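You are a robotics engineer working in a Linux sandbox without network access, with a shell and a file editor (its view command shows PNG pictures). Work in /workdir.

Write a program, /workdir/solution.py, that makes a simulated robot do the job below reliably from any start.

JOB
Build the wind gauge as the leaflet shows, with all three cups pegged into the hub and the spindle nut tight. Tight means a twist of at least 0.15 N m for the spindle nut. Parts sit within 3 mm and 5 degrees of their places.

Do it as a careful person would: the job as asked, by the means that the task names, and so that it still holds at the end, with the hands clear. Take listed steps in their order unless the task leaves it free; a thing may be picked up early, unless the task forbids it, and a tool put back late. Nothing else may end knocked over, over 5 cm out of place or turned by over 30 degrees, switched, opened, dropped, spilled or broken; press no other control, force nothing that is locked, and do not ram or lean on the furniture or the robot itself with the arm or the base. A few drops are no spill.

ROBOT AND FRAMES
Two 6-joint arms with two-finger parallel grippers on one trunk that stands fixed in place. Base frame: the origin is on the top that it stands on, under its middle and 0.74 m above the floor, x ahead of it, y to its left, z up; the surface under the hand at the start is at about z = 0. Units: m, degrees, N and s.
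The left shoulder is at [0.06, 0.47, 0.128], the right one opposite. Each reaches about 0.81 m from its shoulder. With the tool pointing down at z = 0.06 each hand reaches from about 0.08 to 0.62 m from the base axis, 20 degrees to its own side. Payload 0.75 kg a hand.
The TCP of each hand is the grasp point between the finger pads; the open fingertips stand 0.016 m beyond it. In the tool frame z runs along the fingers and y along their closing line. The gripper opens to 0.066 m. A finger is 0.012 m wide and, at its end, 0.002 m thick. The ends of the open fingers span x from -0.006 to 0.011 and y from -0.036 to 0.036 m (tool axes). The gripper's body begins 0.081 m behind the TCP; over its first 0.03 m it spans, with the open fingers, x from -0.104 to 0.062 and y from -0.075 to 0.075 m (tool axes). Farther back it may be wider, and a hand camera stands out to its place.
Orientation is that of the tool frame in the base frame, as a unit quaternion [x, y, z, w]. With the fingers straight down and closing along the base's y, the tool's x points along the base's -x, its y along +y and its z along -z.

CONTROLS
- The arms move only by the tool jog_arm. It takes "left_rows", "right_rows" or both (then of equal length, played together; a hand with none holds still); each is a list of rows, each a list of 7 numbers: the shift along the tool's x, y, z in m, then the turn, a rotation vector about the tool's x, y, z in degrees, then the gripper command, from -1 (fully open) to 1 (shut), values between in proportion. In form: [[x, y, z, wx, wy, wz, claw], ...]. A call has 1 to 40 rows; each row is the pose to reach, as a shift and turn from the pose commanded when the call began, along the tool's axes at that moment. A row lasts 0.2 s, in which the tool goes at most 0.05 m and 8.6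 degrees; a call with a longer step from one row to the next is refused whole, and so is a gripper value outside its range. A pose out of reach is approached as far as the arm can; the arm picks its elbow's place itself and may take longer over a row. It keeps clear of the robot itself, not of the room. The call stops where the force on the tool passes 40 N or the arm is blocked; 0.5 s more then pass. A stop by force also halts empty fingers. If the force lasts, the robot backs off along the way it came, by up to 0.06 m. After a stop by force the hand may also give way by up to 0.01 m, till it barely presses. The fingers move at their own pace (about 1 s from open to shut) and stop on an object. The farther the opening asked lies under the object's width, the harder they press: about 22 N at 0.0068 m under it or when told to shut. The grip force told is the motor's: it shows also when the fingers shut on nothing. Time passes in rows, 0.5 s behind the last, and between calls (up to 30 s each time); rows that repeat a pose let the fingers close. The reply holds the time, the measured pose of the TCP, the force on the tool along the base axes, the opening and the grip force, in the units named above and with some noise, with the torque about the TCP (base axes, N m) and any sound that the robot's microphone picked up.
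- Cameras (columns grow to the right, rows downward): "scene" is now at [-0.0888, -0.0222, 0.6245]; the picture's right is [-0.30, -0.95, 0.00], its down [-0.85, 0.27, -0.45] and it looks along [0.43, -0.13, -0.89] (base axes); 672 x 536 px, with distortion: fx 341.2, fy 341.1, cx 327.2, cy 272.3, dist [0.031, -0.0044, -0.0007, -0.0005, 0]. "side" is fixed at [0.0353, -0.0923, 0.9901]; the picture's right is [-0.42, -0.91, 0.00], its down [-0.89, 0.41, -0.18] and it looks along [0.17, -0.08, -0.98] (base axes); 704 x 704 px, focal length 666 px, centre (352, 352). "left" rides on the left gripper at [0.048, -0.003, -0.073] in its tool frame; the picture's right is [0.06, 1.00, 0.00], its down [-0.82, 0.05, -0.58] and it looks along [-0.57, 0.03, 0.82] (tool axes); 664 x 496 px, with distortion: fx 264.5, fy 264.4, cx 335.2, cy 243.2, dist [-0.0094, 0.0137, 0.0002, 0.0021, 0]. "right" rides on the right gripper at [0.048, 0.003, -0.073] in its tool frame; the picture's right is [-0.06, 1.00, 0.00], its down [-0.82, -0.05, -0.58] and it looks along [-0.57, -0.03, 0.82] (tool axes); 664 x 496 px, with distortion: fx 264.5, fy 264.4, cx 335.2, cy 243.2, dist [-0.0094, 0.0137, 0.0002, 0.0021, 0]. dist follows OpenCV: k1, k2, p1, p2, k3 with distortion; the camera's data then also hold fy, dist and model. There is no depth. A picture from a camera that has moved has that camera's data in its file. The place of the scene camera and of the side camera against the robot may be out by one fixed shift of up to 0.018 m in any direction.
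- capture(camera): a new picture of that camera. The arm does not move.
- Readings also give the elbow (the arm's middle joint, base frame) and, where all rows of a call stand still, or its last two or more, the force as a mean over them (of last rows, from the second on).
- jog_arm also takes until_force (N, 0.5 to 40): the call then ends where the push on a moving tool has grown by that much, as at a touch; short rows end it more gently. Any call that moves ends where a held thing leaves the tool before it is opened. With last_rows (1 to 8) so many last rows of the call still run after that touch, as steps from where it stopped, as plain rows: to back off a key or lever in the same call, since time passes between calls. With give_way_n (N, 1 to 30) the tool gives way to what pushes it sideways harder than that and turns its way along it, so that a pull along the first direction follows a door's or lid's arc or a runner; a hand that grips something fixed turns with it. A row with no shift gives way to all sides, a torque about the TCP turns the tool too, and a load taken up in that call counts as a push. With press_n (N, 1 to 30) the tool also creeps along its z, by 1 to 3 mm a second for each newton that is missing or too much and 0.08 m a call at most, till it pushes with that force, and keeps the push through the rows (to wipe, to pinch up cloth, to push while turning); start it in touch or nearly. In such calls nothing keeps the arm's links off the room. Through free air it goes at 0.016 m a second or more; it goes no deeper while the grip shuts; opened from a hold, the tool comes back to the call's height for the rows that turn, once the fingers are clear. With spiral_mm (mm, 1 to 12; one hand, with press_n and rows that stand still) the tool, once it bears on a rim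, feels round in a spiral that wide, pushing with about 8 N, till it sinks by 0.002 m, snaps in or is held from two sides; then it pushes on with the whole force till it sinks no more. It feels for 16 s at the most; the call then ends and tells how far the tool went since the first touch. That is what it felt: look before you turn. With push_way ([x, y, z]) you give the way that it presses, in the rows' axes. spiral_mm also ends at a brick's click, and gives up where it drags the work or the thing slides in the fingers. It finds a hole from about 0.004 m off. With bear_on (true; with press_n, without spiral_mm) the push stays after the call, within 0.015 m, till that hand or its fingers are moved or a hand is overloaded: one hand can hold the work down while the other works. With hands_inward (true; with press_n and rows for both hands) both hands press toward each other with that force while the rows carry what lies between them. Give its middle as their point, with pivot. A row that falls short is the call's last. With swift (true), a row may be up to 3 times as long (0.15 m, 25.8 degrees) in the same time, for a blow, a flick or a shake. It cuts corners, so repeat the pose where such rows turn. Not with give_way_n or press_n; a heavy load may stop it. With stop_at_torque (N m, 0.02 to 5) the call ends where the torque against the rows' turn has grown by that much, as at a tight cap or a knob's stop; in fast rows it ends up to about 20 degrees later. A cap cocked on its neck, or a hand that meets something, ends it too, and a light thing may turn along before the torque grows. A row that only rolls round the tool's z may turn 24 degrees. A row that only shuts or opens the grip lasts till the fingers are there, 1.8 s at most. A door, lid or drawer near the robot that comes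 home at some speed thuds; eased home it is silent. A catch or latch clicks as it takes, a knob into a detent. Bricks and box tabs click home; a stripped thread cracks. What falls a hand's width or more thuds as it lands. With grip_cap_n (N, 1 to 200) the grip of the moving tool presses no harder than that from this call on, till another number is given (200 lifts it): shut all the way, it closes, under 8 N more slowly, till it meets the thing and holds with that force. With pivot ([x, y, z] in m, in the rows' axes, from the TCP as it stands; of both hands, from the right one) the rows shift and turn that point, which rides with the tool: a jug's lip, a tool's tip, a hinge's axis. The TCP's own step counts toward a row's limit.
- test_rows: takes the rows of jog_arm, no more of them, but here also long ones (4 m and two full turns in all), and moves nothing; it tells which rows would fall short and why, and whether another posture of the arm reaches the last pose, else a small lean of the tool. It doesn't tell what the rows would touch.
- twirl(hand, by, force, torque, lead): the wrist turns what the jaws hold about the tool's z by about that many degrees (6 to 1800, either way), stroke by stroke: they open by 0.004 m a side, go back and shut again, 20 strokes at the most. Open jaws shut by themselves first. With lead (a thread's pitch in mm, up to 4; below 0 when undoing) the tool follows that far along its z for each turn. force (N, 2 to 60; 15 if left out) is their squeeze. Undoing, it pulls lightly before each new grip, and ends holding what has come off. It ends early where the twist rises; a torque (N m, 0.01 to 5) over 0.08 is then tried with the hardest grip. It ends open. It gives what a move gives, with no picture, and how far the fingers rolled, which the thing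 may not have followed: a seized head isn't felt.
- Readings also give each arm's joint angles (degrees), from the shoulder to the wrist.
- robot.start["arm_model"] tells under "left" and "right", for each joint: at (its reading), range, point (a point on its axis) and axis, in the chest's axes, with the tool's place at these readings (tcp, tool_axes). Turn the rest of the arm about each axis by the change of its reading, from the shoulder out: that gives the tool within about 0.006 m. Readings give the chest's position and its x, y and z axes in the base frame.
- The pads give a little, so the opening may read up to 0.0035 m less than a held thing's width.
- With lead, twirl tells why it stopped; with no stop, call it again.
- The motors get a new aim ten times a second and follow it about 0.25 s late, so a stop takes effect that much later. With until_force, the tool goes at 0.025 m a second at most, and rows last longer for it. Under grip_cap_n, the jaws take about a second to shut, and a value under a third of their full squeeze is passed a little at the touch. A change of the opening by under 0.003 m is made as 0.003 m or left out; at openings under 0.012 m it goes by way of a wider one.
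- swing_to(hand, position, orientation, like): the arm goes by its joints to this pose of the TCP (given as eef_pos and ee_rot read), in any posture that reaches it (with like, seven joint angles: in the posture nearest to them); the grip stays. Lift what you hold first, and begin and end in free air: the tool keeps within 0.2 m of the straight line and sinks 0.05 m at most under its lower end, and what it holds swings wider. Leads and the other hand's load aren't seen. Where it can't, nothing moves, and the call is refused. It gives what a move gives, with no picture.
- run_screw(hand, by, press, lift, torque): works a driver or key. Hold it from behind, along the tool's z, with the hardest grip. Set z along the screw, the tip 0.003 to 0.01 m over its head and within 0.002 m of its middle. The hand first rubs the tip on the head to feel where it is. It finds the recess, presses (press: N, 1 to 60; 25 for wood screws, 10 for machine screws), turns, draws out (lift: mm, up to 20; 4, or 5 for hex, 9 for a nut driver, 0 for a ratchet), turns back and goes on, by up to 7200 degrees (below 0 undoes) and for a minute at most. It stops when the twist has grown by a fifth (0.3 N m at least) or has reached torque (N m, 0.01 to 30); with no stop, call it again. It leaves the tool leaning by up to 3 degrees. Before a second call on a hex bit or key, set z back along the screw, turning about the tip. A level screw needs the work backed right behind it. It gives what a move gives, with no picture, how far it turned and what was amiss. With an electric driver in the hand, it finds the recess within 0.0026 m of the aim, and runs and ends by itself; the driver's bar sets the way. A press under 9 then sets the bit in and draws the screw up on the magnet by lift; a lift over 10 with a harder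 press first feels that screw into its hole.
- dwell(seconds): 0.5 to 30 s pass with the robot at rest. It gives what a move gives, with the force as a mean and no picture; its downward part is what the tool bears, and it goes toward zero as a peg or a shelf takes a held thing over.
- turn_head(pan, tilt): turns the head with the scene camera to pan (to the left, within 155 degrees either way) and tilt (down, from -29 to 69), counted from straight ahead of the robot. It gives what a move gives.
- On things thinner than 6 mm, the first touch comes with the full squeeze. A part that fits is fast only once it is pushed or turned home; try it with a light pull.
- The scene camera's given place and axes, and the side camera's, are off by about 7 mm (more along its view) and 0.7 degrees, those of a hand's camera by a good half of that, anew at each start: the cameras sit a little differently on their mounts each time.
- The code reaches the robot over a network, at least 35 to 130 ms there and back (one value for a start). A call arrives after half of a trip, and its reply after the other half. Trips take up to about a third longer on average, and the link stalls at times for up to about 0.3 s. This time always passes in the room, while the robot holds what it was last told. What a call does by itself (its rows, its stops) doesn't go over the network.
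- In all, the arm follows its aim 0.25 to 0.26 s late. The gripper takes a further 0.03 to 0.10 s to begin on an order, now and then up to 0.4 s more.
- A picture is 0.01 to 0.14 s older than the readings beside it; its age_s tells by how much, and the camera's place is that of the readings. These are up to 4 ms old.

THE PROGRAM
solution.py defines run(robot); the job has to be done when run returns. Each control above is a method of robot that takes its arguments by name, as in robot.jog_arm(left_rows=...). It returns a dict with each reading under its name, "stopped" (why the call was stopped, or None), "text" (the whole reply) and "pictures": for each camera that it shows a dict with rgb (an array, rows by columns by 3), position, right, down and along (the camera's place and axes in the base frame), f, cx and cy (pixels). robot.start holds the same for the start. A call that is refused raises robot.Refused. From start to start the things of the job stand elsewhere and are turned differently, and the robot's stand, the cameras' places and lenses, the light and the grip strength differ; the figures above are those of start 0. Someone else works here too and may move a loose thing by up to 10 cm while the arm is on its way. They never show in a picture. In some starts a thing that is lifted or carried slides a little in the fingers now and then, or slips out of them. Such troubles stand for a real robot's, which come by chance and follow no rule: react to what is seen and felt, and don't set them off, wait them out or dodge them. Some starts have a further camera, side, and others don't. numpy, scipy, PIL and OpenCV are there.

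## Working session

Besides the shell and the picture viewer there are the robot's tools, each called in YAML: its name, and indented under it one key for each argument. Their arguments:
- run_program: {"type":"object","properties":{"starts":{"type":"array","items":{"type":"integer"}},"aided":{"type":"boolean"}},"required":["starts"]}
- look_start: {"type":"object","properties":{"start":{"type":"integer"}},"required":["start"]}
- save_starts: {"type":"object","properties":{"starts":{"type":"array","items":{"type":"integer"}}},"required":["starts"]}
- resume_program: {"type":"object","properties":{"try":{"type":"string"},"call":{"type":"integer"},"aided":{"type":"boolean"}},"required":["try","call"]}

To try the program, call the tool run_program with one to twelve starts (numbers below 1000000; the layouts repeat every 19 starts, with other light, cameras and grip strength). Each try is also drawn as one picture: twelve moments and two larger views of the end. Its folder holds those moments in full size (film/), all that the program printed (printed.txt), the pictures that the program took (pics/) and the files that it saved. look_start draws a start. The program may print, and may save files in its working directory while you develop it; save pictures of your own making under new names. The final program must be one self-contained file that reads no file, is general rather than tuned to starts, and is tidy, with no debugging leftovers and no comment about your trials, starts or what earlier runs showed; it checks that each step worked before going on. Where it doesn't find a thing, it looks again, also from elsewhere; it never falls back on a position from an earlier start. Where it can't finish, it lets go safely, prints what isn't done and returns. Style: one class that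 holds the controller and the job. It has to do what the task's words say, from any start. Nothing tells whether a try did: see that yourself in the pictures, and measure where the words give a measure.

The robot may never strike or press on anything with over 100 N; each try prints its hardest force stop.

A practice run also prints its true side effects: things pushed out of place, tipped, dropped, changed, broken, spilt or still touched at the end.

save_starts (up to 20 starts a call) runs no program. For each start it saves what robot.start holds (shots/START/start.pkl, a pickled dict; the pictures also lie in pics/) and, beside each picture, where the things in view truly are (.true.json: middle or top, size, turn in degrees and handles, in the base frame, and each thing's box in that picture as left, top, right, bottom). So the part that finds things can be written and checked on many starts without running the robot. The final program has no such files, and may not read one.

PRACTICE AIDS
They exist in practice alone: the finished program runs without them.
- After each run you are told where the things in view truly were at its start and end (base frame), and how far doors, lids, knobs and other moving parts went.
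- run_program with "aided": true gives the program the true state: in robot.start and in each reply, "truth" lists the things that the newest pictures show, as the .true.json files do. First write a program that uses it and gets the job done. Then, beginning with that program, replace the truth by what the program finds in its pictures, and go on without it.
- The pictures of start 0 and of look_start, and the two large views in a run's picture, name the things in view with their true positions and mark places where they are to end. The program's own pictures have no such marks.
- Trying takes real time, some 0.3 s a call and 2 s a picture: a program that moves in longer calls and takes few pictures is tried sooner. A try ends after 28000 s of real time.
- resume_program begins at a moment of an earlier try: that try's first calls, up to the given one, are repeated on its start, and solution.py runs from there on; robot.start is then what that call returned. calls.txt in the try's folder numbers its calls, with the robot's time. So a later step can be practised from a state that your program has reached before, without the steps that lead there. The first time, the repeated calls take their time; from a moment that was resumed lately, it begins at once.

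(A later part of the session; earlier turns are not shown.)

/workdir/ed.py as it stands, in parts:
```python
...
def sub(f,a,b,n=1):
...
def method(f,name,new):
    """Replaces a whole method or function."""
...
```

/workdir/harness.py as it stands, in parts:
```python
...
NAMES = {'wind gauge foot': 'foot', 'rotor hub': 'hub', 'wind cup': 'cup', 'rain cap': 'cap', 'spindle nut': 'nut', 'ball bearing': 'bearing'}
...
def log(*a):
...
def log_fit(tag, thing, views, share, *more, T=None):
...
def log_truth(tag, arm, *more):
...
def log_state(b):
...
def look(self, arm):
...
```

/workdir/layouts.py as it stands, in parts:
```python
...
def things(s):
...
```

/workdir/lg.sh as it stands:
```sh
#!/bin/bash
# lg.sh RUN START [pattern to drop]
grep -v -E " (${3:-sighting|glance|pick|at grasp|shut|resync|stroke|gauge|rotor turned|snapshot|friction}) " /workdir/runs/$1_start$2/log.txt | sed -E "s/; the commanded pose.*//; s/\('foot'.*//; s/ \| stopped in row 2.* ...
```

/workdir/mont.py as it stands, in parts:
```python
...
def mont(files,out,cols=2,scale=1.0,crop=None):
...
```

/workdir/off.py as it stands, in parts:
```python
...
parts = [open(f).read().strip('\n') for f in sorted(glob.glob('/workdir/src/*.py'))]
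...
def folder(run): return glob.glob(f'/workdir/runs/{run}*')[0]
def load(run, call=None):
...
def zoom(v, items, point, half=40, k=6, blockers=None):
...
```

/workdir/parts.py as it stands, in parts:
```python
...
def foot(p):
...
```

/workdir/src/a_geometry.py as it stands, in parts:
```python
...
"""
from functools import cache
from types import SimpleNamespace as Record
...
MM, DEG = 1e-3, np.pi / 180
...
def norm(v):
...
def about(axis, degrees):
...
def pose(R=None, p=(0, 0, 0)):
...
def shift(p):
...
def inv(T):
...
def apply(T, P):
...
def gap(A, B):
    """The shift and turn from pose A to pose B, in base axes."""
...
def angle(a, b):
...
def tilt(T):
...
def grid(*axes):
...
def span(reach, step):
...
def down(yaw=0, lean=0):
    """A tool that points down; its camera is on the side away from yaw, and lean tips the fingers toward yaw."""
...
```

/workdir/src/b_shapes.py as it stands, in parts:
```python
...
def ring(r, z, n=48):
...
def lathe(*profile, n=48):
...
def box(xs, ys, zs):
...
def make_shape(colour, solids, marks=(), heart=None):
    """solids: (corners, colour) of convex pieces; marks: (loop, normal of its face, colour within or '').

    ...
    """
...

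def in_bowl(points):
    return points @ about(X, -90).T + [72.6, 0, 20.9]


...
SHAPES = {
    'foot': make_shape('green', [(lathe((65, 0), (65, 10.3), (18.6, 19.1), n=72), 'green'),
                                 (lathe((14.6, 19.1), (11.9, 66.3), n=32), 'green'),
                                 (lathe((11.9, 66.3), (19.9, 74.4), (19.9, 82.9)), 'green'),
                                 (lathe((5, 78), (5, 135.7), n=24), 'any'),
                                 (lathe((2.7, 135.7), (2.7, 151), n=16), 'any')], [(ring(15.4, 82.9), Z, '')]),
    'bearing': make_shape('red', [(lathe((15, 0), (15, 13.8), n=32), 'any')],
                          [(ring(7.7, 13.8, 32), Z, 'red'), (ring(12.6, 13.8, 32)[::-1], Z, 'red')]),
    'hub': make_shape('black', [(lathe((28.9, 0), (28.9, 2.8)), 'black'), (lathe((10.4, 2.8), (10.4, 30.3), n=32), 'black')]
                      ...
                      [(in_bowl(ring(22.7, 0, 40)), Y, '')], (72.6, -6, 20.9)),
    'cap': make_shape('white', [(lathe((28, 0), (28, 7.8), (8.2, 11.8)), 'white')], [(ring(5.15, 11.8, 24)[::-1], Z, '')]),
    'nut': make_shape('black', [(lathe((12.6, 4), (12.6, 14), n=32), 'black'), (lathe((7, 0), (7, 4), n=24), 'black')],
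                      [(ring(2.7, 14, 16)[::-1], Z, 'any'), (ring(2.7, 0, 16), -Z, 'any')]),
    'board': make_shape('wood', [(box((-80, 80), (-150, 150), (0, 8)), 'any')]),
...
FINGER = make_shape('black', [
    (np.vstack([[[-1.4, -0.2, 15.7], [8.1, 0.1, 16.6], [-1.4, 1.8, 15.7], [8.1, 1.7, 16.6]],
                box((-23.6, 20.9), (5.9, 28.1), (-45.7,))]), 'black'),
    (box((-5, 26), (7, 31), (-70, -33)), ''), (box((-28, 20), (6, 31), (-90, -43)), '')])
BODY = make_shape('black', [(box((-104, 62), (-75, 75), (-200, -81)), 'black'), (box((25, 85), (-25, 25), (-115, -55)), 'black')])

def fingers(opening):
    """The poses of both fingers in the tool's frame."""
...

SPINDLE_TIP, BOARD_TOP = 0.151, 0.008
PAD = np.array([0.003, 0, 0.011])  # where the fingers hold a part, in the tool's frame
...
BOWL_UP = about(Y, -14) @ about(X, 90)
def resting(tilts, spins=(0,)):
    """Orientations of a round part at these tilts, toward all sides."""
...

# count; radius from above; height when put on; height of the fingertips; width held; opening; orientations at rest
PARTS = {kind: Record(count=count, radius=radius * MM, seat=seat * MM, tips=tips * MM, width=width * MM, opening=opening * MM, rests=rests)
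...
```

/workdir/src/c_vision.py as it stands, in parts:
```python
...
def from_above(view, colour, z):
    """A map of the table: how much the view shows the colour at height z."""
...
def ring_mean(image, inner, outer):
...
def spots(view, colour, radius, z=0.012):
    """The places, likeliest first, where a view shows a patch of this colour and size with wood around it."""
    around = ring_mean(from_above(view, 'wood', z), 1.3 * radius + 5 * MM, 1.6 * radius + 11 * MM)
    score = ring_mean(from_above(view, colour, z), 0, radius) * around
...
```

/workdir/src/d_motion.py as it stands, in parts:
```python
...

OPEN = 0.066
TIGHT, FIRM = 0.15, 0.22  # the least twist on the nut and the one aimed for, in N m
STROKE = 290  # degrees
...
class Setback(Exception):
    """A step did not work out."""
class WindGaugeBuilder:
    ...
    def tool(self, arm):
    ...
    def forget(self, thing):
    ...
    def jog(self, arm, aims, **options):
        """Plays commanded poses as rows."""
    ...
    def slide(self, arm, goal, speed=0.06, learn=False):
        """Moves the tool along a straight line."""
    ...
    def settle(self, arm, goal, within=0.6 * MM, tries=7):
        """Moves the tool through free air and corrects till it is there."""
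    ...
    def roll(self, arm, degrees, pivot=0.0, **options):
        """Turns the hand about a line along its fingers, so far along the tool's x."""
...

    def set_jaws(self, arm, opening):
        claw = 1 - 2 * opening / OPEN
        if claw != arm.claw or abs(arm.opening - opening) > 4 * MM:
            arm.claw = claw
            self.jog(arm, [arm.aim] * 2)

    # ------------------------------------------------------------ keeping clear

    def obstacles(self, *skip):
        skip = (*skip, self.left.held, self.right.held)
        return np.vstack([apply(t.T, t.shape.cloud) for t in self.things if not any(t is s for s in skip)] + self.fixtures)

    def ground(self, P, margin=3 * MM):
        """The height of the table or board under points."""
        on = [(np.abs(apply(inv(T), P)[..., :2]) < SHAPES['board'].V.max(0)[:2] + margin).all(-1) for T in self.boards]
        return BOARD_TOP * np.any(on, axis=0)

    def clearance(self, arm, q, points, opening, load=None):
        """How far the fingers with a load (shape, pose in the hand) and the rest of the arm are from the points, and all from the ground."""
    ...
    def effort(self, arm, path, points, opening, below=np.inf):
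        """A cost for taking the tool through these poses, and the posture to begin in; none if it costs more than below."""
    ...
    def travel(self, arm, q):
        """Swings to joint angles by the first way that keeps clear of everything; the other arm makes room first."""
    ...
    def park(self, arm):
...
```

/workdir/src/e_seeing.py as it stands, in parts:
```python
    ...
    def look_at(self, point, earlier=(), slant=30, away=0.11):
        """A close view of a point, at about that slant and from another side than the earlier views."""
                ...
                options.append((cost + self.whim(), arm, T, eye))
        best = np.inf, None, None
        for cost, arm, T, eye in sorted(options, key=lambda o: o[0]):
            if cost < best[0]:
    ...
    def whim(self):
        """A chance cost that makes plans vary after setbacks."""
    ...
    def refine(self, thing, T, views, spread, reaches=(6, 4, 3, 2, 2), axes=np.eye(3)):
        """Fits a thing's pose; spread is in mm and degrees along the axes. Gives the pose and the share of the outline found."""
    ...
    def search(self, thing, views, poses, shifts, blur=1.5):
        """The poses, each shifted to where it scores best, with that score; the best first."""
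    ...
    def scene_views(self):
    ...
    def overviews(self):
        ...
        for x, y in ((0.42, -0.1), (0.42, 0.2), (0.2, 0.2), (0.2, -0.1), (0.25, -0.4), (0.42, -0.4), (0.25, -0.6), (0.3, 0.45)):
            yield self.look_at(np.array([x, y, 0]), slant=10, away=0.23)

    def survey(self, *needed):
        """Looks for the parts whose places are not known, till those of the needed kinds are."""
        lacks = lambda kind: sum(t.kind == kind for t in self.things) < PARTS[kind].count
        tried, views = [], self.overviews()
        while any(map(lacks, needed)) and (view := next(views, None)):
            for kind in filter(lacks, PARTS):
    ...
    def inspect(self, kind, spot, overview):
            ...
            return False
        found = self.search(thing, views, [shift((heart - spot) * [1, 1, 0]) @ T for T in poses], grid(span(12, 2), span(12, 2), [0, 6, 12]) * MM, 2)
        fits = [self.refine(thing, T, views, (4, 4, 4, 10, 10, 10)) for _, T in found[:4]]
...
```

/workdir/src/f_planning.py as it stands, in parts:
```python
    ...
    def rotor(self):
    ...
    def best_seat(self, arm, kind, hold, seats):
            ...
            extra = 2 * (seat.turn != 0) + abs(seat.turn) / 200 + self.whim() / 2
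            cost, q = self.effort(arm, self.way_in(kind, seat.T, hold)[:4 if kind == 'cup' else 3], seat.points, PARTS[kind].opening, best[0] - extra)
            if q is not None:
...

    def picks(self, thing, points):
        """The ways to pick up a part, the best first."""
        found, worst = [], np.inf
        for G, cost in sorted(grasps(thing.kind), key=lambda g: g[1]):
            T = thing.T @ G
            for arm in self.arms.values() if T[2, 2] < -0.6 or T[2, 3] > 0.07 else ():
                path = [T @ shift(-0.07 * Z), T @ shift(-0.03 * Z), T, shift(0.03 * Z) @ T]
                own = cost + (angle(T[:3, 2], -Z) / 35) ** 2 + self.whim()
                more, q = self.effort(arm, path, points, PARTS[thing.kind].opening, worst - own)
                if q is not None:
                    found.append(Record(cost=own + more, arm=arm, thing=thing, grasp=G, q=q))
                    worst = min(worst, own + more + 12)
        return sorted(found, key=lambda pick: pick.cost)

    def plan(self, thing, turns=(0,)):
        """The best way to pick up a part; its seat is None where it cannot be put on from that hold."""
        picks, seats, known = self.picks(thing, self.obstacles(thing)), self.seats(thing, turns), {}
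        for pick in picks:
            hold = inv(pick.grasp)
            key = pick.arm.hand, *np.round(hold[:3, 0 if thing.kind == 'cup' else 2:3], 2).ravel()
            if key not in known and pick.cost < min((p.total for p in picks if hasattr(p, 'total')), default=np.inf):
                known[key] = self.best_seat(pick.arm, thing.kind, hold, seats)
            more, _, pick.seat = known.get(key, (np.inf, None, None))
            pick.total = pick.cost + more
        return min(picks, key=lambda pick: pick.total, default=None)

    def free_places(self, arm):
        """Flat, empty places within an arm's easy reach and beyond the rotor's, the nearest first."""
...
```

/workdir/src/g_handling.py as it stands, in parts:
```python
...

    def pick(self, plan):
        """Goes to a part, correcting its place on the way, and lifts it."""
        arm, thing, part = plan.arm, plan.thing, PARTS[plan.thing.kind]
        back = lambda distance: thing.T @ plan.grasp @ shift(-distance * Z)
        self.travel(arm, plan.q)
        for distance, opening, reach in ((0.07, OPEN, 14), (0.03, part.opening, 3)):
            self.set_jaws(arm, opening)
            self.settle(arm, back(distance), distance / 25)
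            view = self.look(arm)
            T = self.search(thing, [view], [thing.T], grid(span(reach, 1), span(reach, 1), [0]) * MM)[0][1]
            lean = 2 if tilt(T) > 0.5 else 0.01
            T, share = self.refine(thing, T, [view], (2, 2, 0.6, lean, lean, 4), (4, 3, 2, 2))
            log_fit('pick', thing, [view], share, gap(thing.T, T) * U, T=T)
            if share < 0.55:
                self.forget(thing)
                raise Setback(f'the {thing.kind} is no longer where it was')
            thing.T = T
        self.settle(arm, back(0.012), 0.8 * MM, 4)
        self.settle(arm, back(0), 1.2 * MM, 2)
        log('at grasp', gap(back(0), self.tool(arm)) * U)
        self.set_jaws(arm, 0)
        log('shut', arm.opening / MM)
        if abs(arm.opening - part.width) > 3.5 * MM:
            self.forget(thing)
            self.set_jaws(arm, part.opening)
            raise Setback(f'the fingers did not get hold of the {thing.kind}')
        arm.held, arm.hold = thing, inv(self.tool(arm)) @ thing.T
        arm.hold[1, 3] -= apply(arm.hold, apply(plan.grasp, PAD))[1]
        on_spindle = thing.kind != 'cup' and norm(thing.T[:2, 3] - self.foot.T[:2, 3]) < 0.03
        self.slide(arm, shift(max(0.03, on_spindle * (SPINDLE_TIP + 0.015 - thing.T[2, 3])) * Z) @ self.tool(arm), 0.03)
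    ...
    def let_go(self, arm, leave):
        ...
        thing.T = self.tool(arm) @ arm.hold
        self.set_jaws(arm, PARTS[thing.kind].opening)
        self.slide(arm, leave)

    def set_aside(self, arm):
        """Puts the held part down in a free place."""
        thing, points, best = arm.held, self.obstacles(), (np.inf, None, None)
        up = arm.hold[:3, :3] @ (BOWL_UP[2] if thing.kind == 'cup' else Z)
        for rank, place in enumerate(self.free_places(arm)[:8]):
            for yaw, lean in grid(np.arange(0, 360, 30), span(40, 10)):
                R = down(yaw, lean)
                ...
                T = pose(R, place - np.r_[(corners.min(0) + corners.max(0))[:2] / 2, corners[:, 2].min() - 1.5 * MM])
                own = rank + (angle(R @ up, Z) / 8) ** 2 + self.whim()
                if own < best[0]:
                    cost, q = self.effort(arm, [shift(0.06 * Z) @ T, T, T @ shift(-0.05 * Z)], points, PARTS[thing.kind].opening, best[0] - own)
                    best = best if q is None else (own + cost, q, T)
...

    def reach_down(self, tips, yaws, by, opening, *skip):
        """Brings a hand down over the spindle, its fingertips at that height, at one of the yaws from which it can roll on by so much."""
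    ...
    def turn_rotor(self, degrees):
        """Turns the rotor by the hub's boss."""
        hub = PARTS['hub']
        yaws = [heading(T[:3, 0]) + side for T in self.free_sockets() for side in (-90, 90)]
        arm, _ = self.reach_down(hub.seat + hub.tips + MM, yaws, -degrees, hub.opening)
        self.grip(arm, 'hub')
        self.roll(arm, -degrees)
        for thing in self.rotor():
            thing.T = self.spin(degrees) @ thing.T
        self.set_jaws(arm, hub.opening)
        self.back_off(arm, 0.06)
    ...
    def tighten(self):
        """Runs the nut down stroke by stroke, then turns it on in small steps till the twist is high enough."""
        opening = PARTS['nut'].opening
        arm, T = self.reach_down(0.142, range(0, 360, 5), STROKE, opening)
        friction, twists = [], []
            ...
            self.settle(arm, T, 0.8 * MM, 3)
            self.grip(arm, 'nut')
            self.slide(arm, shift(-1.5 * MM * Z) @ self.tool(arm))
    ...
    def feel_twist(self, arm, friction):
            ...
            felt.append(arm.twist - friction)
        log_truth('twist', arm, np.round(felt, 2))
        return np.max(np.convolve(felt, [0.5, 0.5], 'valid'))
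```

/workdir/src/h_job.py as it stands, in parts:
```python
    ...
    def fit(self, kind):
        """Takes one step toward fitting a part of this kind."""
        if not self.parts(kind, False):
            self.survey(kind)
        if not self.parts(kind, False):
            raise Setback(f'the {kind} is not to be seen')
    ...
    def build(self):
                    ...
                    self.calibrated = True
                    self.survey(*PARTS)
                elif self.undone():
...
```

View /workdir/v/a.jpg

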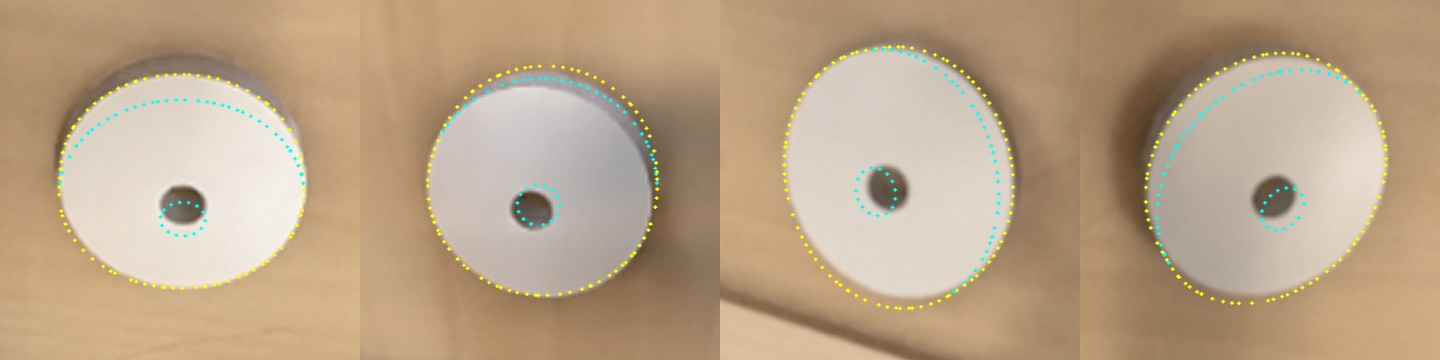

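```bash
cd /workdir; python3 - <<'EOF'
from ed import *
sub('b',"""    'cap': make_shape('white', [(lathe((28, 0), (28, 7.8), (8.2, 11.8)), 'white')], [(ring(5.15, 11.8, 24)[::-1], Z, '')]),""",
"""    'cap': make_shape('white', [(lathe((28, 0), (28, 7.8), (8.2, 11.8)), 'any')],
                      [(ring(28, 7.8), Z, 'white'), (ring(5.15, 11.8, 24)[::-1], Z, 'white'), (ring(28, 0)[::-1], -Z, 'white')]),""")
sub('b',"(box((25, 85), (-25, 25), (-115, -55)), 'black')","(box((25, 72), (-25, 25), (-115, -62)), 'black')")
s=open('src/b_shapes.py').read()
i=s.index('# count; radius from above')
s=s[:i]+'''def make_part(count, radius, seat, grips, rests):
    """Its radius from above, its height on the gauge, (width, height of the fingertips) held from above and below, and how it may lie."""
    grips = np.array(grips) * MM
    return Record(count=count, radius=radius * MM, seat=seat * MM, grips=grips, width=grips[0, 0], rests=rests)


PARTS = {
    'cup': make_part(3, 20, 98.5, [(7.2, 0)], [about(Z, yaw) @ R for R in (np.eye(3), BOWL_UP, about(X, -90)) for yaw in range(0, 360, 15)]),
    'hub': make_part(1, 25, 94.5, [(20, 23.5), (57, 7)], resting([0], range(0, 120, 15)) + resting([95, 152, 180], (0, 60))),
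    'cap': make_part(1, 25, 125.5, [(54, 2), (54, 8)], resting([0, 14, 90, 170, 180])),
    'bearing': make_part(1, 12, 80, [(29, 5.5)], resting([0, 25, 45, 90])),
    'nut': make_part(1, 11, 144, [(24.7, 4), (24.7, 11)], resting([0, 25, 45, 90, 155, 180]))}


def wide(width):
    """The opening with which the fingers go round something."""
    return min(width + 0.019, OPEN)


@cache
def grasps(kind):
    """Poses of the tool in a part's frame, each with the width held and a cost."""
    found = []
    for (width, tips), side in zip(PARTS[kind].grips, (1, -1)):
        if kind == 'cup':
            ways = [(about(X, face) @ about(Y, lean) @ down(yaw), [0.025, 0, 0.0209], yaw / 60 + (lean / 25) ** 2)
                    for face, yaw, lean in grid([0, -90, 90], [0, 180], np.arange(-56, 60, 10))]
        else:
            ways = [(down(yaw, lean + 90 * (1 - side)), (tips + side * (5 + 2 * abs(np.sin(lean * DEG))) * MM) * Z,
                     (lean / 18) ** 2 if side > 0 else 52 - abs(lean) / 3.5) for yaw, lean in grid(np.arange(0, 360, 15), span(90, 10))]
        found += [Record(T=pose(R, point - R @ PAD), width=width, cost=cost) for R, point, cost in ways]
    clear = lambda g: min(distance(FINGER, apply(inv(g.T @ F), SHAPES[kind].cloud)).min() for F in fingers(g.width + 4 * MM)) > 0.5 * MM
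    return sorted(filter(clear, found), key=lambda grasp: grasp.cost)
'''
s=s.replace("SPINDLE_TIP, BOARD_TOP = 0.151, 0.008","SPINDLE_TIP, BOARD_TOP, OPEN = 0.151, 0.008, 0.066")
open('src/b_shapes.py','w').write(s)
sub('d',"OPEN = 0.066\n","")
sub('c',"""    around = ring_mean(from_above(view, 'wood', z), 1.3""","""    around = ring_mean(from_above(view, 'wood', z) + from_above(view, 'green', z), 1.3""")
sub('c',"with wood around it","with wood or the foot around it")
method('d','set_jaws','''
    def set_jaws(self, arm, opening):
        claw = 1 - 2 * opening / OPEN
        for _ in range(2):
            if claw != arm.claw or opening and abs(arm.opening - opening) > 4 * MM:
                arm.claw = claw
                self.jog(arm, [arm.aim] * 2)

    def grip(self, arm, width):
        """Shuts the fingers, and opens them again unless they then hold something of this width."""
        self.set_jaws(arm, 0)
        if arm.opening > width + 2 * MM:
            self.jog(arm, [arm.aim] * 2)
        log('shut', arm.opening / MM)
        if abs(arm.opening - width) > 3.5 * MM:
            self.set_jaws(arm, wide(width))
            raise Setback('the fingers did not get hold')
''')
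method('g','grip','')
sub('f',"seat.points, PARTS[kind].opening, best[0] - extra)","seat.points, wide(PARTS[kind].width), best[0] - extra)")
method('f','picks','''
    def picks(self, thing, points):
        """The ways to pick up a part, the best first."""
        found, worst = [], np.inf
        for grasp in grasps(thing.kind):
            T = thing.T @ grasp.T
            for arm in self.arms.values() if T[2, 2] < -0.55 or T[2, 3] > 0.07 else ():
                path = [T @ shift(-0.07 * Z), T @ shift(-0.03 * Z), T, shift(0.03 * Z) @ T]
                own = grasp.cost + (angle(T[:3, 2], -Z) / 35) ** 2 + self.whim()
                more, q = self.effort(arm, path, points, wide(grasp.width), worst - own)
                if q is not None:
                    found.append(Record(cost=own + more, arm=arm, thing=thing, grasp=grasp, q=q, seat=None, total=np.inf))
                    worst = min(worst, own + more + 12)
        return sorted(found, key=lambda pick: pick.cost)
''')
method('f','plan','''
    def plan(self, thing, turns=(0,)):
        """The best way to pick up a part; its seat is None where it cannot be put on from that hold."""
        picks, seats, known = self.picks(thing, self.obstacles(thing)), self.seats(thing, turns), {}
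        for pick in picks:
            hold = inv(pick.grasp.T)
            key = pick.arm.hand, *np.round(hold[:3, 0 if thing.kind == 'cup' else 2:3], 2).ravel()
            if key not in known and pick.cost < min(p.total for p in picks):
                known[key] = self.best_seat(pick.arm, thing.kind, hold, seats)
            more, _, pick.seat = known.get(key, (np.inf, None, None))
            pick.total = pick.cost + more
        return min(picks, key=lambda pick: pick.total, default=None)
''')
sub('f',"        best = np.inf, None, None\n        for seat in seats:","        best = np.inf, None, None\n        for seat in seats if hold[2, 2] < 0.2 else ():")
method('g','pick','''
    def pick(self, plan):
        """Goes to a part, correcting its place on the way, and lifts it."""
        arm, thing, grasp = plan.arm, plan.thing, plan.grasp
        back = lambda distance: thing.T @ grasp.T @ shift(-distance * Z)
        self.travel(arm, plan.q)
        self.forget(thing)
        for distance, opening, reach in ((0.07, OPEN, 14), (0.03, wide(grasp.width), 3)):
            self.set_jaws(arm, opening)
            self.settle(arm, back(distance), distance / 25)
            view = self.look(arm)
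            T = self.search(thing, [view], [thing.T], grid(span(reach, 1), span(reach, 1), [0]) * MM)[0][1]
            lean = 2 if tilt(T) > 0.5 else 0.01
            T, share = self.refine(thing, T, [view], (2, 2, 0.6, lean, lean, 4), (4, 3, 2, 2))
            log_fit('pick', thing, [view], share, gap(thing.T, T) * U, T=T)
            if share < 0.55:
                raise Setback(f'the {thing.kind} is no longer where it was')
            thing.T = T
        self.settle(arm, back(0.012), 0.8 * MM, 4)
        self.settle(arm, back(0), 1.2 * MM, 2)
        log('at grasp', gap(back(0), self.tool(arm)) * U)
        self.grip(arm, grasp.width)
        self.things.append(thing)
        arm.held, arm.hold = thing, inv(self.tool(arm)) @ thing.T
        arm.hold[1, 3] -= apply(arm.hold @ grasp.T, PAD)[1]
        on_spindle = thing.kind != 'cup' and norm(thing.T[:2, 3] - self.foot.T[:2, 3]) < 0.015
        self.slide(arm, shift(max(0.03, on_spindle * (SPINDLE_TIP + 0.015 - thing.T[2, 3])) * Z) @ self.tool(arm), 0.03)
        self.sight_load(arm, self.look(arm))
''')
sub('g',"self.set_jaws(arm, PARTS[thing.kind].opening)\n        self.slide(arm, leave)","self.set_jaws(arm, wide(arm.opening))\n        self.slide(arm, leave)")
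sub('g','''        """Puts the held part down in a free place."""
        thing, points, best = arm.held, self.obstacles(), (np.inf, None, None)
        up = arm.hold[:3, :3] @ (BOWL_UP[2] if thing.kind == 'cup' else Z)
        for rank, place in enumerate(self.free_places(arm)[:8]):
            for yaw, lean in grid(np.arange(0, 360, 30), span(40, 10)):''','''        """Puts the held part down in a free place: the right way up, or else on its side, or else upside down."""
        thing, points, best = arm.held, self.obstacles(), (np.inf, None, None)
        up = arm.hold[:3, :3] @ (BOWL_UP[2] if thing.kind == 'cup' else Z)
        rests = ((0, 0), (170, 5)) if thing.kind == 'cup' else ((0, 0), (86, 25), (180, 50))
        for rank, place in enumerate(self.free_places(arm)[:8]):
            for yaw, lean in grid(np.arange(0, 360, 30), span(65, 5)):''')
sub('g',"own = rank + (angle(R @ up, Z) / 8) ** 2 + self.whim()","own = rank + min(cost + ((angle(R @ up, Z) - rest) / 8) ** 2 for rest, cost in rests) + self.whim()")
sub('g',"points, PARTS[thing.kind].opening, best[0] - own)","points, wide(arm.opening), best[0] - own)")
sub('g',"""        hub = PARTS['hub']
        yaws =""","""        width = PARTS['hub'].width
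        yaws =""")
sub('g',"""        arm, _ = self.reach_down(hub.seat + hub.tips + MM, yaws, -degrees, hub.opening)
        self.grip(arm, 'hub')
        self.roll(arm, -degrees)""","""        arm, _ = self.reach_down(PARTS['hub'].seat + 0.0255, yaws, -degrees, wide(width), PAD[0])
        self.grip(arm, width)
        self.roll(arm, -degrees, PAD[0])""")
sub('g',"self.set_jaws(arm, hub.opening)","self.set_jaws(arm, wide(width))")
method('g','reach_down','''
    def reach_down(self, tips, yaws, by, opening, pivot=0.0):
        """Brings a hand down over the spindle, its fingertips at that height, at one of the yaws from which it can roll on by so much."""
        best, points = (np.inf,), self.obstacles(*self.rotor())
        for arm in self.arms.values():
            for yaw in yaws:
                path = [pose(down(yaw - a), apply(self.foot.T, (tips + 0.016) * Z)) @ shift(-pivot * X) for a in np.linspace(0, by, 9)]
                path.insert(0, shift((SPINDLE_TIP + 0.025 - tips) * Z) @ path[0])
                cost, q = self.effort(arm, path, points, opening, best[0])
                best = best if q is None else (cost, arm, q, *path[:2])
        if len(best) == 1:
            raise Setback('no hand reaches straight down to the spindle')
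        _, arm, q, above, T = best
        self.travel(arm, q)
        self.set_jaws(arm, opening)
        self.settle(arm, above, 1.5 * MM, 3)
        self.settle(arm, shift(0.008 * Z) @ T, 0.8 * MM, 4)
        self.settle(arm, T, 0.8 * MM, 3)
        return arm, T
''')
sub('g',"        opening = PARTS['nut'].opening\n","        width = PARTS['nut'].width\n        opening = wide(width)\n")
sub('g',"self.grip(arm, 'nut')","self.grip(arm, width)",2)
sub('g',"log_truth('twist', arm, np.round(felt, 2))","log_truth('twist', arm, felt)")
sub('e',"""            yield self.look_at(np.array([x, y, 0]), slant=10, away=0.23)""","""            with suppress(Setback):
                yield self.look_at(np.array([x, y, 0]), slant=10, away=0.23)""")
sub('a',"from functools import cache","from contextlib import suppress\nfrom functools import cache")
sub('e','''    def survey(self, *needed):
        """Looks for the parts whose places are not known, till those of the needed kinds are."""''','''    def survey(self):
        """Looks for the parts whose places are not known."""''')
sub('e',"while any(map(lacks, needed))","while any(map(lacks, PARTS))")
sub('e',"grid(span(12, 2), span(12, 2), [0, 6, 12]) * MM, 2)","grid(span(12, 2), span(12, 2), [-1, 4, 9, 14, 19]) * MM, 2)")
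sub('h',"""        if not self.parts(kind, False):
            self.survey(kind)
""","""        self.survey()
""")
sub('h',"self.survey(*PARTS)","self.survey()")
EOF
cat > t21.py <<'EOF'
from off import *
from mont import mont
import time
for k in PARTS: t=time.time(); print(k,len(grasps(k)),sum(g.cost>26 for g in grasps(k)),round(time.time()-t,1))
ims=[]
for run,last in (('023_start5',77),('023_start8',79),('023_start0',86),('023_start15',79),('023_start5',214)):
    b=load(run); cap=b.parts('cap',False)[0]
    have=sorted(int(re.findall(r'view(\d+)',f)[0]) for f in glob.glob(folder(run)+'/view*.pkl'))
    vs=[view(run,n) for n in have if n<=last][-2:]
    th=[t for t in vs[-1].truth if 'cap' in t['name']][0]
    it=iter(vs); b.look_at=lambda *a,**k: next(it); b.forget(cap)
    print(b.inspect('cap',np.array(th['centre']),None), b.things[-1].T[:3,3]/MM, tilt(b.things[-1].T), th['centre'], th['tilt'])
    ims+=[zoom(v,[(cap.shape,b.things[-1].T)],b.things[-1].T[:3,3],60,2) for v in vs]
mont(ims,'v/a.jpg',5,1)
EOF
python3 t21.py
```

```text
cup 52 0 0.0
hub 858 456 0.2
cap 912 456 0.2
bearing 456 0 0.1
nut 912 456 0.1
False [  61.2 -113.1   -0.5] 4.9783130603797145e-06 [0.401, 0.02, 0.006] 0
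False [ 403.5 -297.1    6.3] 5.263014220319208e-06 [0.315, -0.416, 0.006] 0
False [ 158.4 -111.5   -0.1] 1.1891690845819462e-05 [0.309, -0.184, 0.012] 12
False [181.8 -92.8  -1.6] 8.009106731400786e-06 [0.228, -0.321, 0.014] 0
False [  61.2 -113.1   -0.5] 4.9783130603797145e-06 [0.355, 0.148, 0.014] 0
```

View /workdir/v/a.jpg

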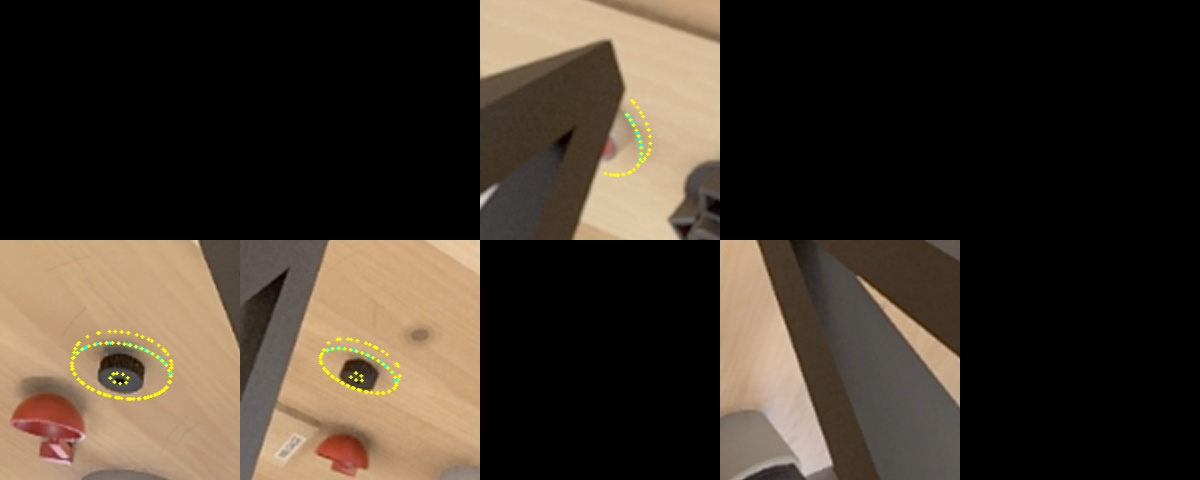

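```bash
cd /workdir; python3 - <<'EOF'
from ed import *
sub('b',"[(ring(28, 7.8), Z, 'white'), (ring(5.15, 11.8, 24)[::-1], Z, 'white'), (ring(28, 0)[::-1], -Z, 'white')]","[(ring(28, 7.8)[::-1], Z, 'white'), (ring(5.15, 11.8, 24), Z, 'white'), (ring(28, 0), -Z, 'white')]")
sub('b',"marks: (loop, normal of its face, colour within or '').","marks: (loop, normal of its face, colour on its right or '').")
sub('b',"[(ring(2.7, 14, 16)[::-1], Z, 'any'), (ring(2.7, 0, 16), -Z, 'any')]","[(ring(2.7, 14, 16), Z, 'any'), (ring(2.7, 0, 16)[::-1], -Z, 'any')]")
EOF
python3 t21.py
```

```text
cup 52 0 0.0
hub 858 456 0.2
cap 912 456 0.2
bearing 456 0 0.1
nut 912 456 0.1
True [394.4  24.2   7.1] 172.82052674515398 [0.401, 0.02, 0.006] 0
True [ 313.4 -409.4   -2.2] 7.035737218286911e-05 [0.315, -0.416, 0.006] 0
True [ 304.6 -183.1   12.3] 168.63378659276296 [0.309, -0.184, 0.012] 12
True [ 226.7 -318.9    8. ] 3.387233291403388e-05 [0.228, -0.321, 0.014] 0
True [350.5 149.8   9.9] 2.5670064528288854e-05 [0.355, 0.148, 0.014] 0
```

View /workdir/v/a.jpg

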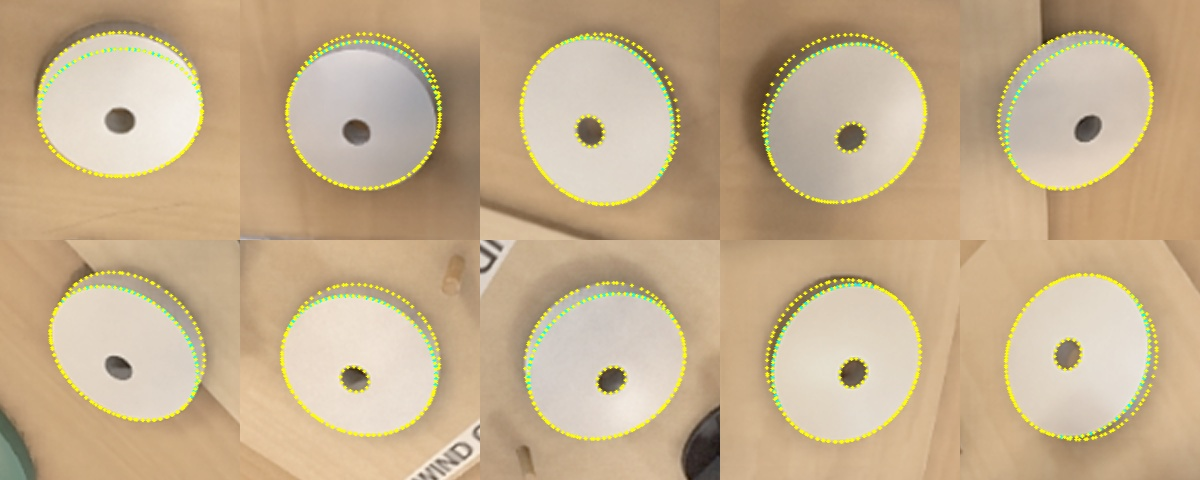

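```bash
cd /workdir; cat > ex/toss.py <<'EOF'

def toss(b, kind, place, want):
    thing = b.parts(kind, False)[0]
    picks = b.picks(thing, b.obstacles(thing))
    lean = lambda p: angle(p.grasp.T[:3, 2], -Z)
    plan = min(picks, key=lambda p: p.cost - lean(p) + 100 * (p.arm is b.left))
    b.pick(plan); arm = plan.arm
    best = (np.inf,)
    for yaw, ln, roll in grid(np.arange(0, 360, 30), np.arange(40, 125, 10), [0, 180]):
        R = down(yaw, ln) @ about(Z, roll)
        for z in (0.03, 0.05, 0.07, 0.09, 0.11, 0.13):
            T = pose(R, [*place, z])
            own = ((tilt(T @ arm.hold) - want) / 10) ** 2 + z * 100
            if own < best[0]:
                c, q = b.effort(arm, [T], b.obstacles(), OPEN, best[0] - own)
                if q is not None and b.clearance(arm, q, b.obstacles(), OPEN)[2] > 0.005: best = own + c, q, T
    b.travel(arm, best[1]); log('toss', kind, tilt(best[2] @ arm.hold), best[2][:3, 3])
    arm.held = None; b.forget(thing); b.set_jaws(arm, OPEN); b.jog(arm, [arm.aim] * 5)
    b.park(arm)

def experiment(b):
    toss(b, 'cap', (0.42, -0.25), 150)
    toss(b, 'nut', (0.2, -0.25), 160)
    toss(b, 'hub', (0.3, -0.48), 150)
    toss(b, 'bearing', (0.45, -0.42), 90)
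    list(b.scene_views())
    tr = b.robot.r.capture(camera='scene')['truth']; b.robot.n += 1
    for th in tr:
        if NAMES.get(th['name']) in ('cap', 'nut', 'hub', 'bearing'):
            log(th); vs = []
            for _ in range(2): vs.append(b.look_at(np.array(th['centre']), vs))
    log_state(b)
EOF
python3 build.py dev from=023_start0:100 ex=ex/toss.py
```

```text
1584 lines
```

resume_program:
  try: "023_start0"
  call: 100
  aided: true

```text
start 0: the program ran to its end; ended at 366 s after 102 calls; force stops 0; side effects: none; picture: runs/024_start0/film.png
truly, at the start (base frame, m): ball bearing middle [0.23, -0.413, 0.007], turned 104.0 degrees; rotor hub middle [0.312, -0.266, 0.024], turned -89.0 degrees; wind cup middle [0.129, -0.029, 0.009], turned -35.0 degrees; wind cup middle [0.318, 0.162, 0.033], turned -91.0 degrees; wind cup middle [0.231, 0.132, 0.017], turned -99.0 degrees; rain cap middle [0.309, -0.184, 0.012], turned 102.0 degrees; spindle nut middle [0.162, -0.112, 0.007], turned -138.0 degrees; wind gauge foot middle [0.337, -0.05, 0.076], turned -90.0 degrees; wind gauge cup board middle [0.316, 0.168, 0.015], turned -91.0 degrees; wind gauge leaflet middle [0.603, -0.064, 0.133], turned -91.0 degrees; wind gauge hub board middle [0.317, -0.276, 0.012], turned -89.0 degrees
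truly, at the end (base frame, m): ball bearing middle [0.445, -0.414, 0.015], turned -121.0 degrees; rotor hub middle [0.338, -0.575, 0.018], turned 53.0 degrees; wind cup middle [0.129, -0.029, 0.009], turned -35.0 degrees; wind cup middle [0.318, 0.162, 0.033], turned -91.0 degrees; wind cup middle [0.231, 0.132, 0.017], turned -99.0 degrees; rain cap middle [0.421, -0.245, 0.014], turned -164.0 degrees; spindle nut middle [0.205, -0.25, 0.015], turned -94.0 degrees; wind gauge hub board middle [0.317, -0.276, 0.012], turned -89.0 degrees; wind gauge foot middle [0.337, -0.05, 0.076], turned -90.0 degrees; wind gauge cup board middle [0.316, 0.168, 0.015], turned -91.0 degrees; wind gauge leaflet middle [0.603, -0.064, 0.133], turned -91.0 degrees
```

```bash
cd /workdir; ./lg.sh 024 0 | cut -c1-190; cat > t22.py <<'EOF'
from off import *
from mont import mont
run='024'
have=sorted(int(re.findall(r'view(\d+)',f)[0]) for f in glob.glob(folder(run)+'/view*.pkl'))[-8:]
print(have); ims=[]
for n in have:
    v=view(run,n); ims.append(zoom(v,[],apply(v.tool,[-.01,0,.11]),70,2.7 and 3))
mont(ims,'v/a.jpg',4,0.9)
EOF
python3 t22.py
```

```text
112 load cap at [ 304.  -181.7   39.9] tilt 11 err [-4.   0.3 -1.1] t12 share 0.90 [ 0.  -0.1 -0.1  0.1 -0.1 -0.1]
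115 toss cap 139.93 [ 0.4 -0.2  0.1]
116 TEXT jog_arm heard: thud
132 load nut at [ 159.3 -111.8   37.1] tilt 0 err [-2.7  0.2  0.1] t0 share 0.93 [ 0.  -0.   0.1  0.  -0.3 -0. ]
135 toss nut 129.67 [ 0.2 -0.2  0.1]
136 TEXT jog_arm heard: thud
151 load hub at [ 306.1 -264.6   51.2] tilt 1 err [-4.9  0.4 -0.8] t1 share 0.86 [-0.  -0.  -0.3  0.1 -0.1 -0.2]
153 toss hub 139.73 [ 0.3 -0.5  0.1]
167 load bearing at [ 223.5 -413.7   33.8] tilt 6 err [-5.5  0.3 -3.2] t0 share 0.89 [ 0.4 -0.1  1.9 -0.   5.9 -0. ]
168 toss bearing 84.21 [ 0.5 -0.4  0. ]
178 {'name': 'ball bearing', 'centre': [0.445, -0.414, 0.015], 'size': [0.03, 0.03, 0.014], 'yaw': -121.0, 'tilt': 90, 'foot_top_z': [-0.005, 0.035]}
184 {'name': 'rotor hub', 'centre': [0.338, -0.575, 0.018], 'size': [0.058, 0.058, 0.031], 'yaw': 53.0, 'tilt': 140, 'foot_top_z': [-0.012, 0.049]}
190 {'name': 'rain cap', 'centre': [0.421, -0.245, 0.014], 'size': [0.056, 0.056, 0.012], 'yaw': -164.0, 'tilt': 180, 'foot_top_z': [0.008, 0.02]}
196 {'name': 'spindle nut', 'centre': [0.205, -0.25, 0.015], 'size': [0.026, 0.026, 0.014], 'yaw': -94.0, 'tilt': 180, 'foot_top_z': [0.008, 0.022]}
[181, 184, 187, 190, 193, 196, 199, 202]
```

View /workdir/v/a.jpg

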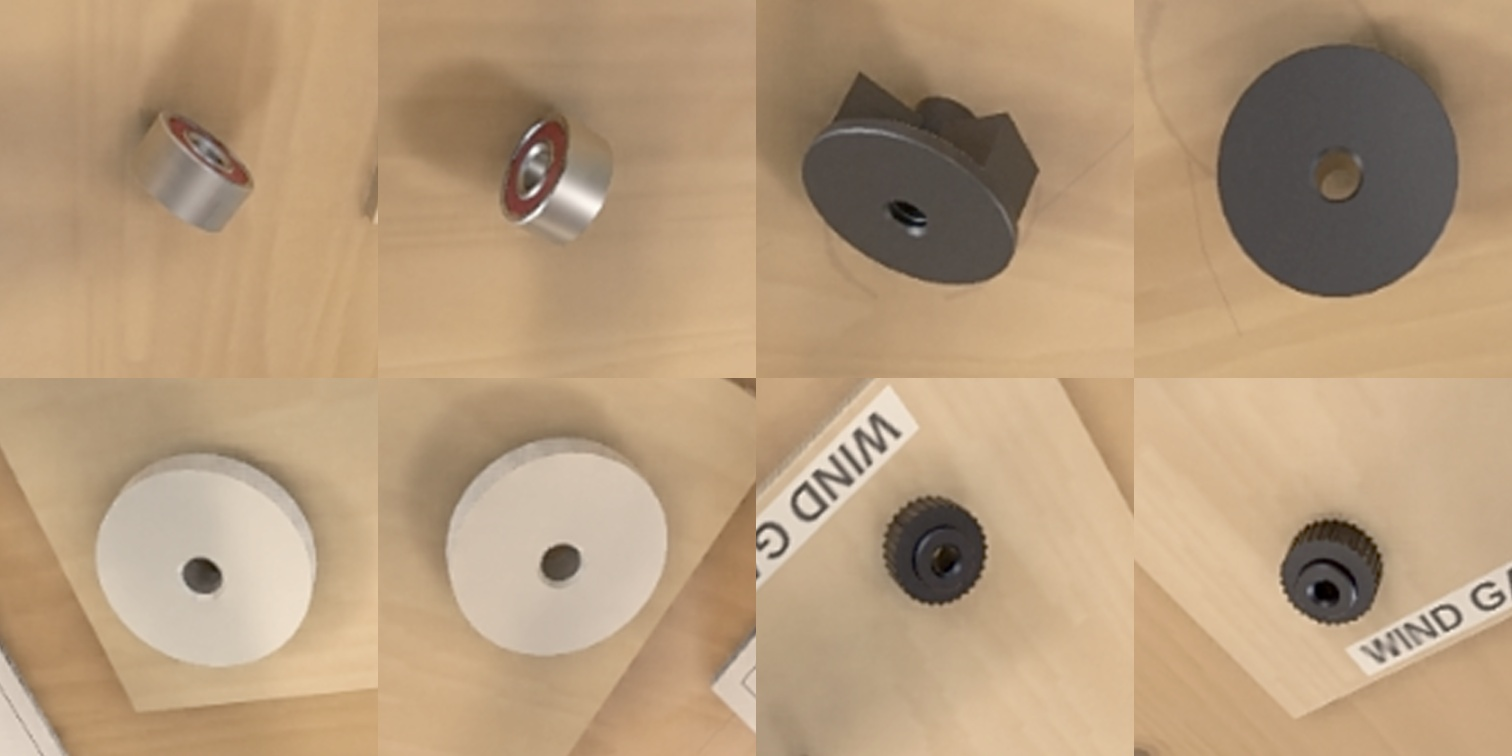

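```bash
cd /workdir; python3 - <<'EOF'
from ed import *
sub('b',"[(ring(28, 7.8)[::-1], Z, 'white'), (ring(5.15, 11.8, 24), Z, 'white'), (ring(28, 0), -Z, 'white')]","face(5.15, 28, 11.8, 7.8, 1, 'white') + face(5.15, 28, 0, 0, -1, 'white')")
sub('b',"[(ring(7.7, 13.8, 32), Z, 'red'), (ring(12.6, 13.8, 32)[::-1], Z, 'red')]","face(7.7, 12.6, 13.8, 13.8, 1, 'red') + face(7.7, 12.6, 0, 0, -1, 'red')")
sub('b',"def in_bowl(points):",'''def face(inner, outer, inner_z, outer_z, side, colour):
    """The marks round a coloured ring on the upper (1) or lower (-1) side of a part."""
    return [(ring(inner, inner_z, 32)[::side], side * Z, colour), (ring(outer, outer_z)[::-side], side * Z, colour)]


def in_bowl(points):''')
sub('b',"resting([95, 152, 180], (0, 60))","resting([95, 140, 180], (0, 30, 60, 90))")
sub('b',"resting([0, 14, 90, 170, 180])","resting([0, 14, 90, 180])")
EOF
cat > t23.py <<'EOF'
from off import *
from mont import mont
import time
ims=[]
def test(run,last,kind,b=None):
    b=load(run)
    have=sorted(int(re.findall(r'view(\d+)',f)[0]) for f in glob.glob(folder(run)+'/view*.pkl'))
    vs=[view(run,n) for n in have if n<=last][-2:]
    aim=apply(vs[-1].tool,[-.01,0,.11])
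    th=min([t for t in vs[-1].truth if NAMES.get(t['name'])==kind],key=lambda t:norm(t['centre']-aim))
    it=iter(vs); b.look_at=lambda *a,**k: next(it); b.things=[t for t in b.things if t.kind!=kind and not(t.fitted and t.kind!='foot')]
    t0=time.time(); ok=b.inspect(kind,np.r_[th['centre'][:2],.012],None); t=b.things[-1]
    print(run,last,kind,ok,(apply(t.T,t.shape.middle)-th['centre'])/MM, round(tilt(t.T)), th['tilt'],round(time.time()-t0,1))
    ims.extend(zoom(v,[(t.shape,t.T)]*ok,aim,60,2) for v in vs)
if __name__=='__main__':
    for a in (('024',184,'bearing'),('024',190,'hub'),('024',196,'cap'),('024',202,'nut'),('023_start5',77,'cap'),('023_start0',86,'cap'),('023_start8',94,'nut'),('023_start0',100,'nut'),('023_start0',70,'cup')): test(*a)
    mont(ims,'v/a.jpg',6,1)
EOF
sed -i 's/^exec(re.sub.*/def log(*a):\n    if VERBOSE: print("  ", *a)\ndef log_fit(tag, thing, views, share, *a, **k): log(tag, round(share, 2), *[np.round(x, 2).tolist() for x in a])\ndef log_truth(*a): pass\nVERBOSE = True\nexec(text, globals())/' off.py; python3 t23.py
```

```text
   glance bearing [ 445. -414.   12.] 0.16723115742206573
024 184 bearing False [-130.1  575.7   17.3] 1 90 0.1
   glance hub [ 338. -575.   12.] 0.5187365
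   inspect 0.98 [0.98, 0.82, 0.82, 0.77] 0.6399999856948853
024 190 hub True [-4.7  0.  -2. ] 140 140 2.1
   glance cap [ 421. -245.   12.] 0.6803019
   inspect 0.67 [0.66, 0.67, 0.67, 0.66] 0.6600000262260437
024 196 cap True [-3.4  0.  -2.6] 11 180 0.5
   glance nut [ 205. -250.   12.] 0.7639729
   inspect 0.98 [0.9, 0.92, 0.98, 0.92] 0.7699999809265137
024 202 nut True [-4.1  0.4 -0.7] 179 180 0.6
   glance cap [401.  20.  12.] 0.6648228168487549
   inspect 0.67 [0.67, 0.67, 0.67, 0.65] 0.6299999952316284
023_start5 77 cap True [-5.3  2.5 -5.3] 177 0 0.6
   glance cap [ 309. -184.   12.] 0.6145292
   inspect 0.93 [0.65, 0.93, 0.62, 0.67] 0.5899999737739563
023_start0 86 cap True [-4.4  0.5 -1.5] 11 12 0.6
   glance nut [ 180. -357.   12.] 0.6787199
   inspect 1.0 [1.0, 0.71, 0.59, 0.55] 0.6399999856948853
023_start8 94 nut True [-1.7  5.6 -2.4] 46 46 0.7
   glance nut [ 162. -112.   12.] 0.724973
   inspect 1.0 [0.87, 0.81, 1.0, 0.84] 0.7099999785423279
023_start0 100 nut True [-3.6  0.5 -0.1] 0 0 0.7
   glance cup [318. 162.  12.] 0.6431092
   inspect 0.65 [0.65, 0.34, 0.41, 0.21] 0.6299999952316284
023_start0 70 cup True [-3.2 -0.3 -0.6] 1 1 1.3
```

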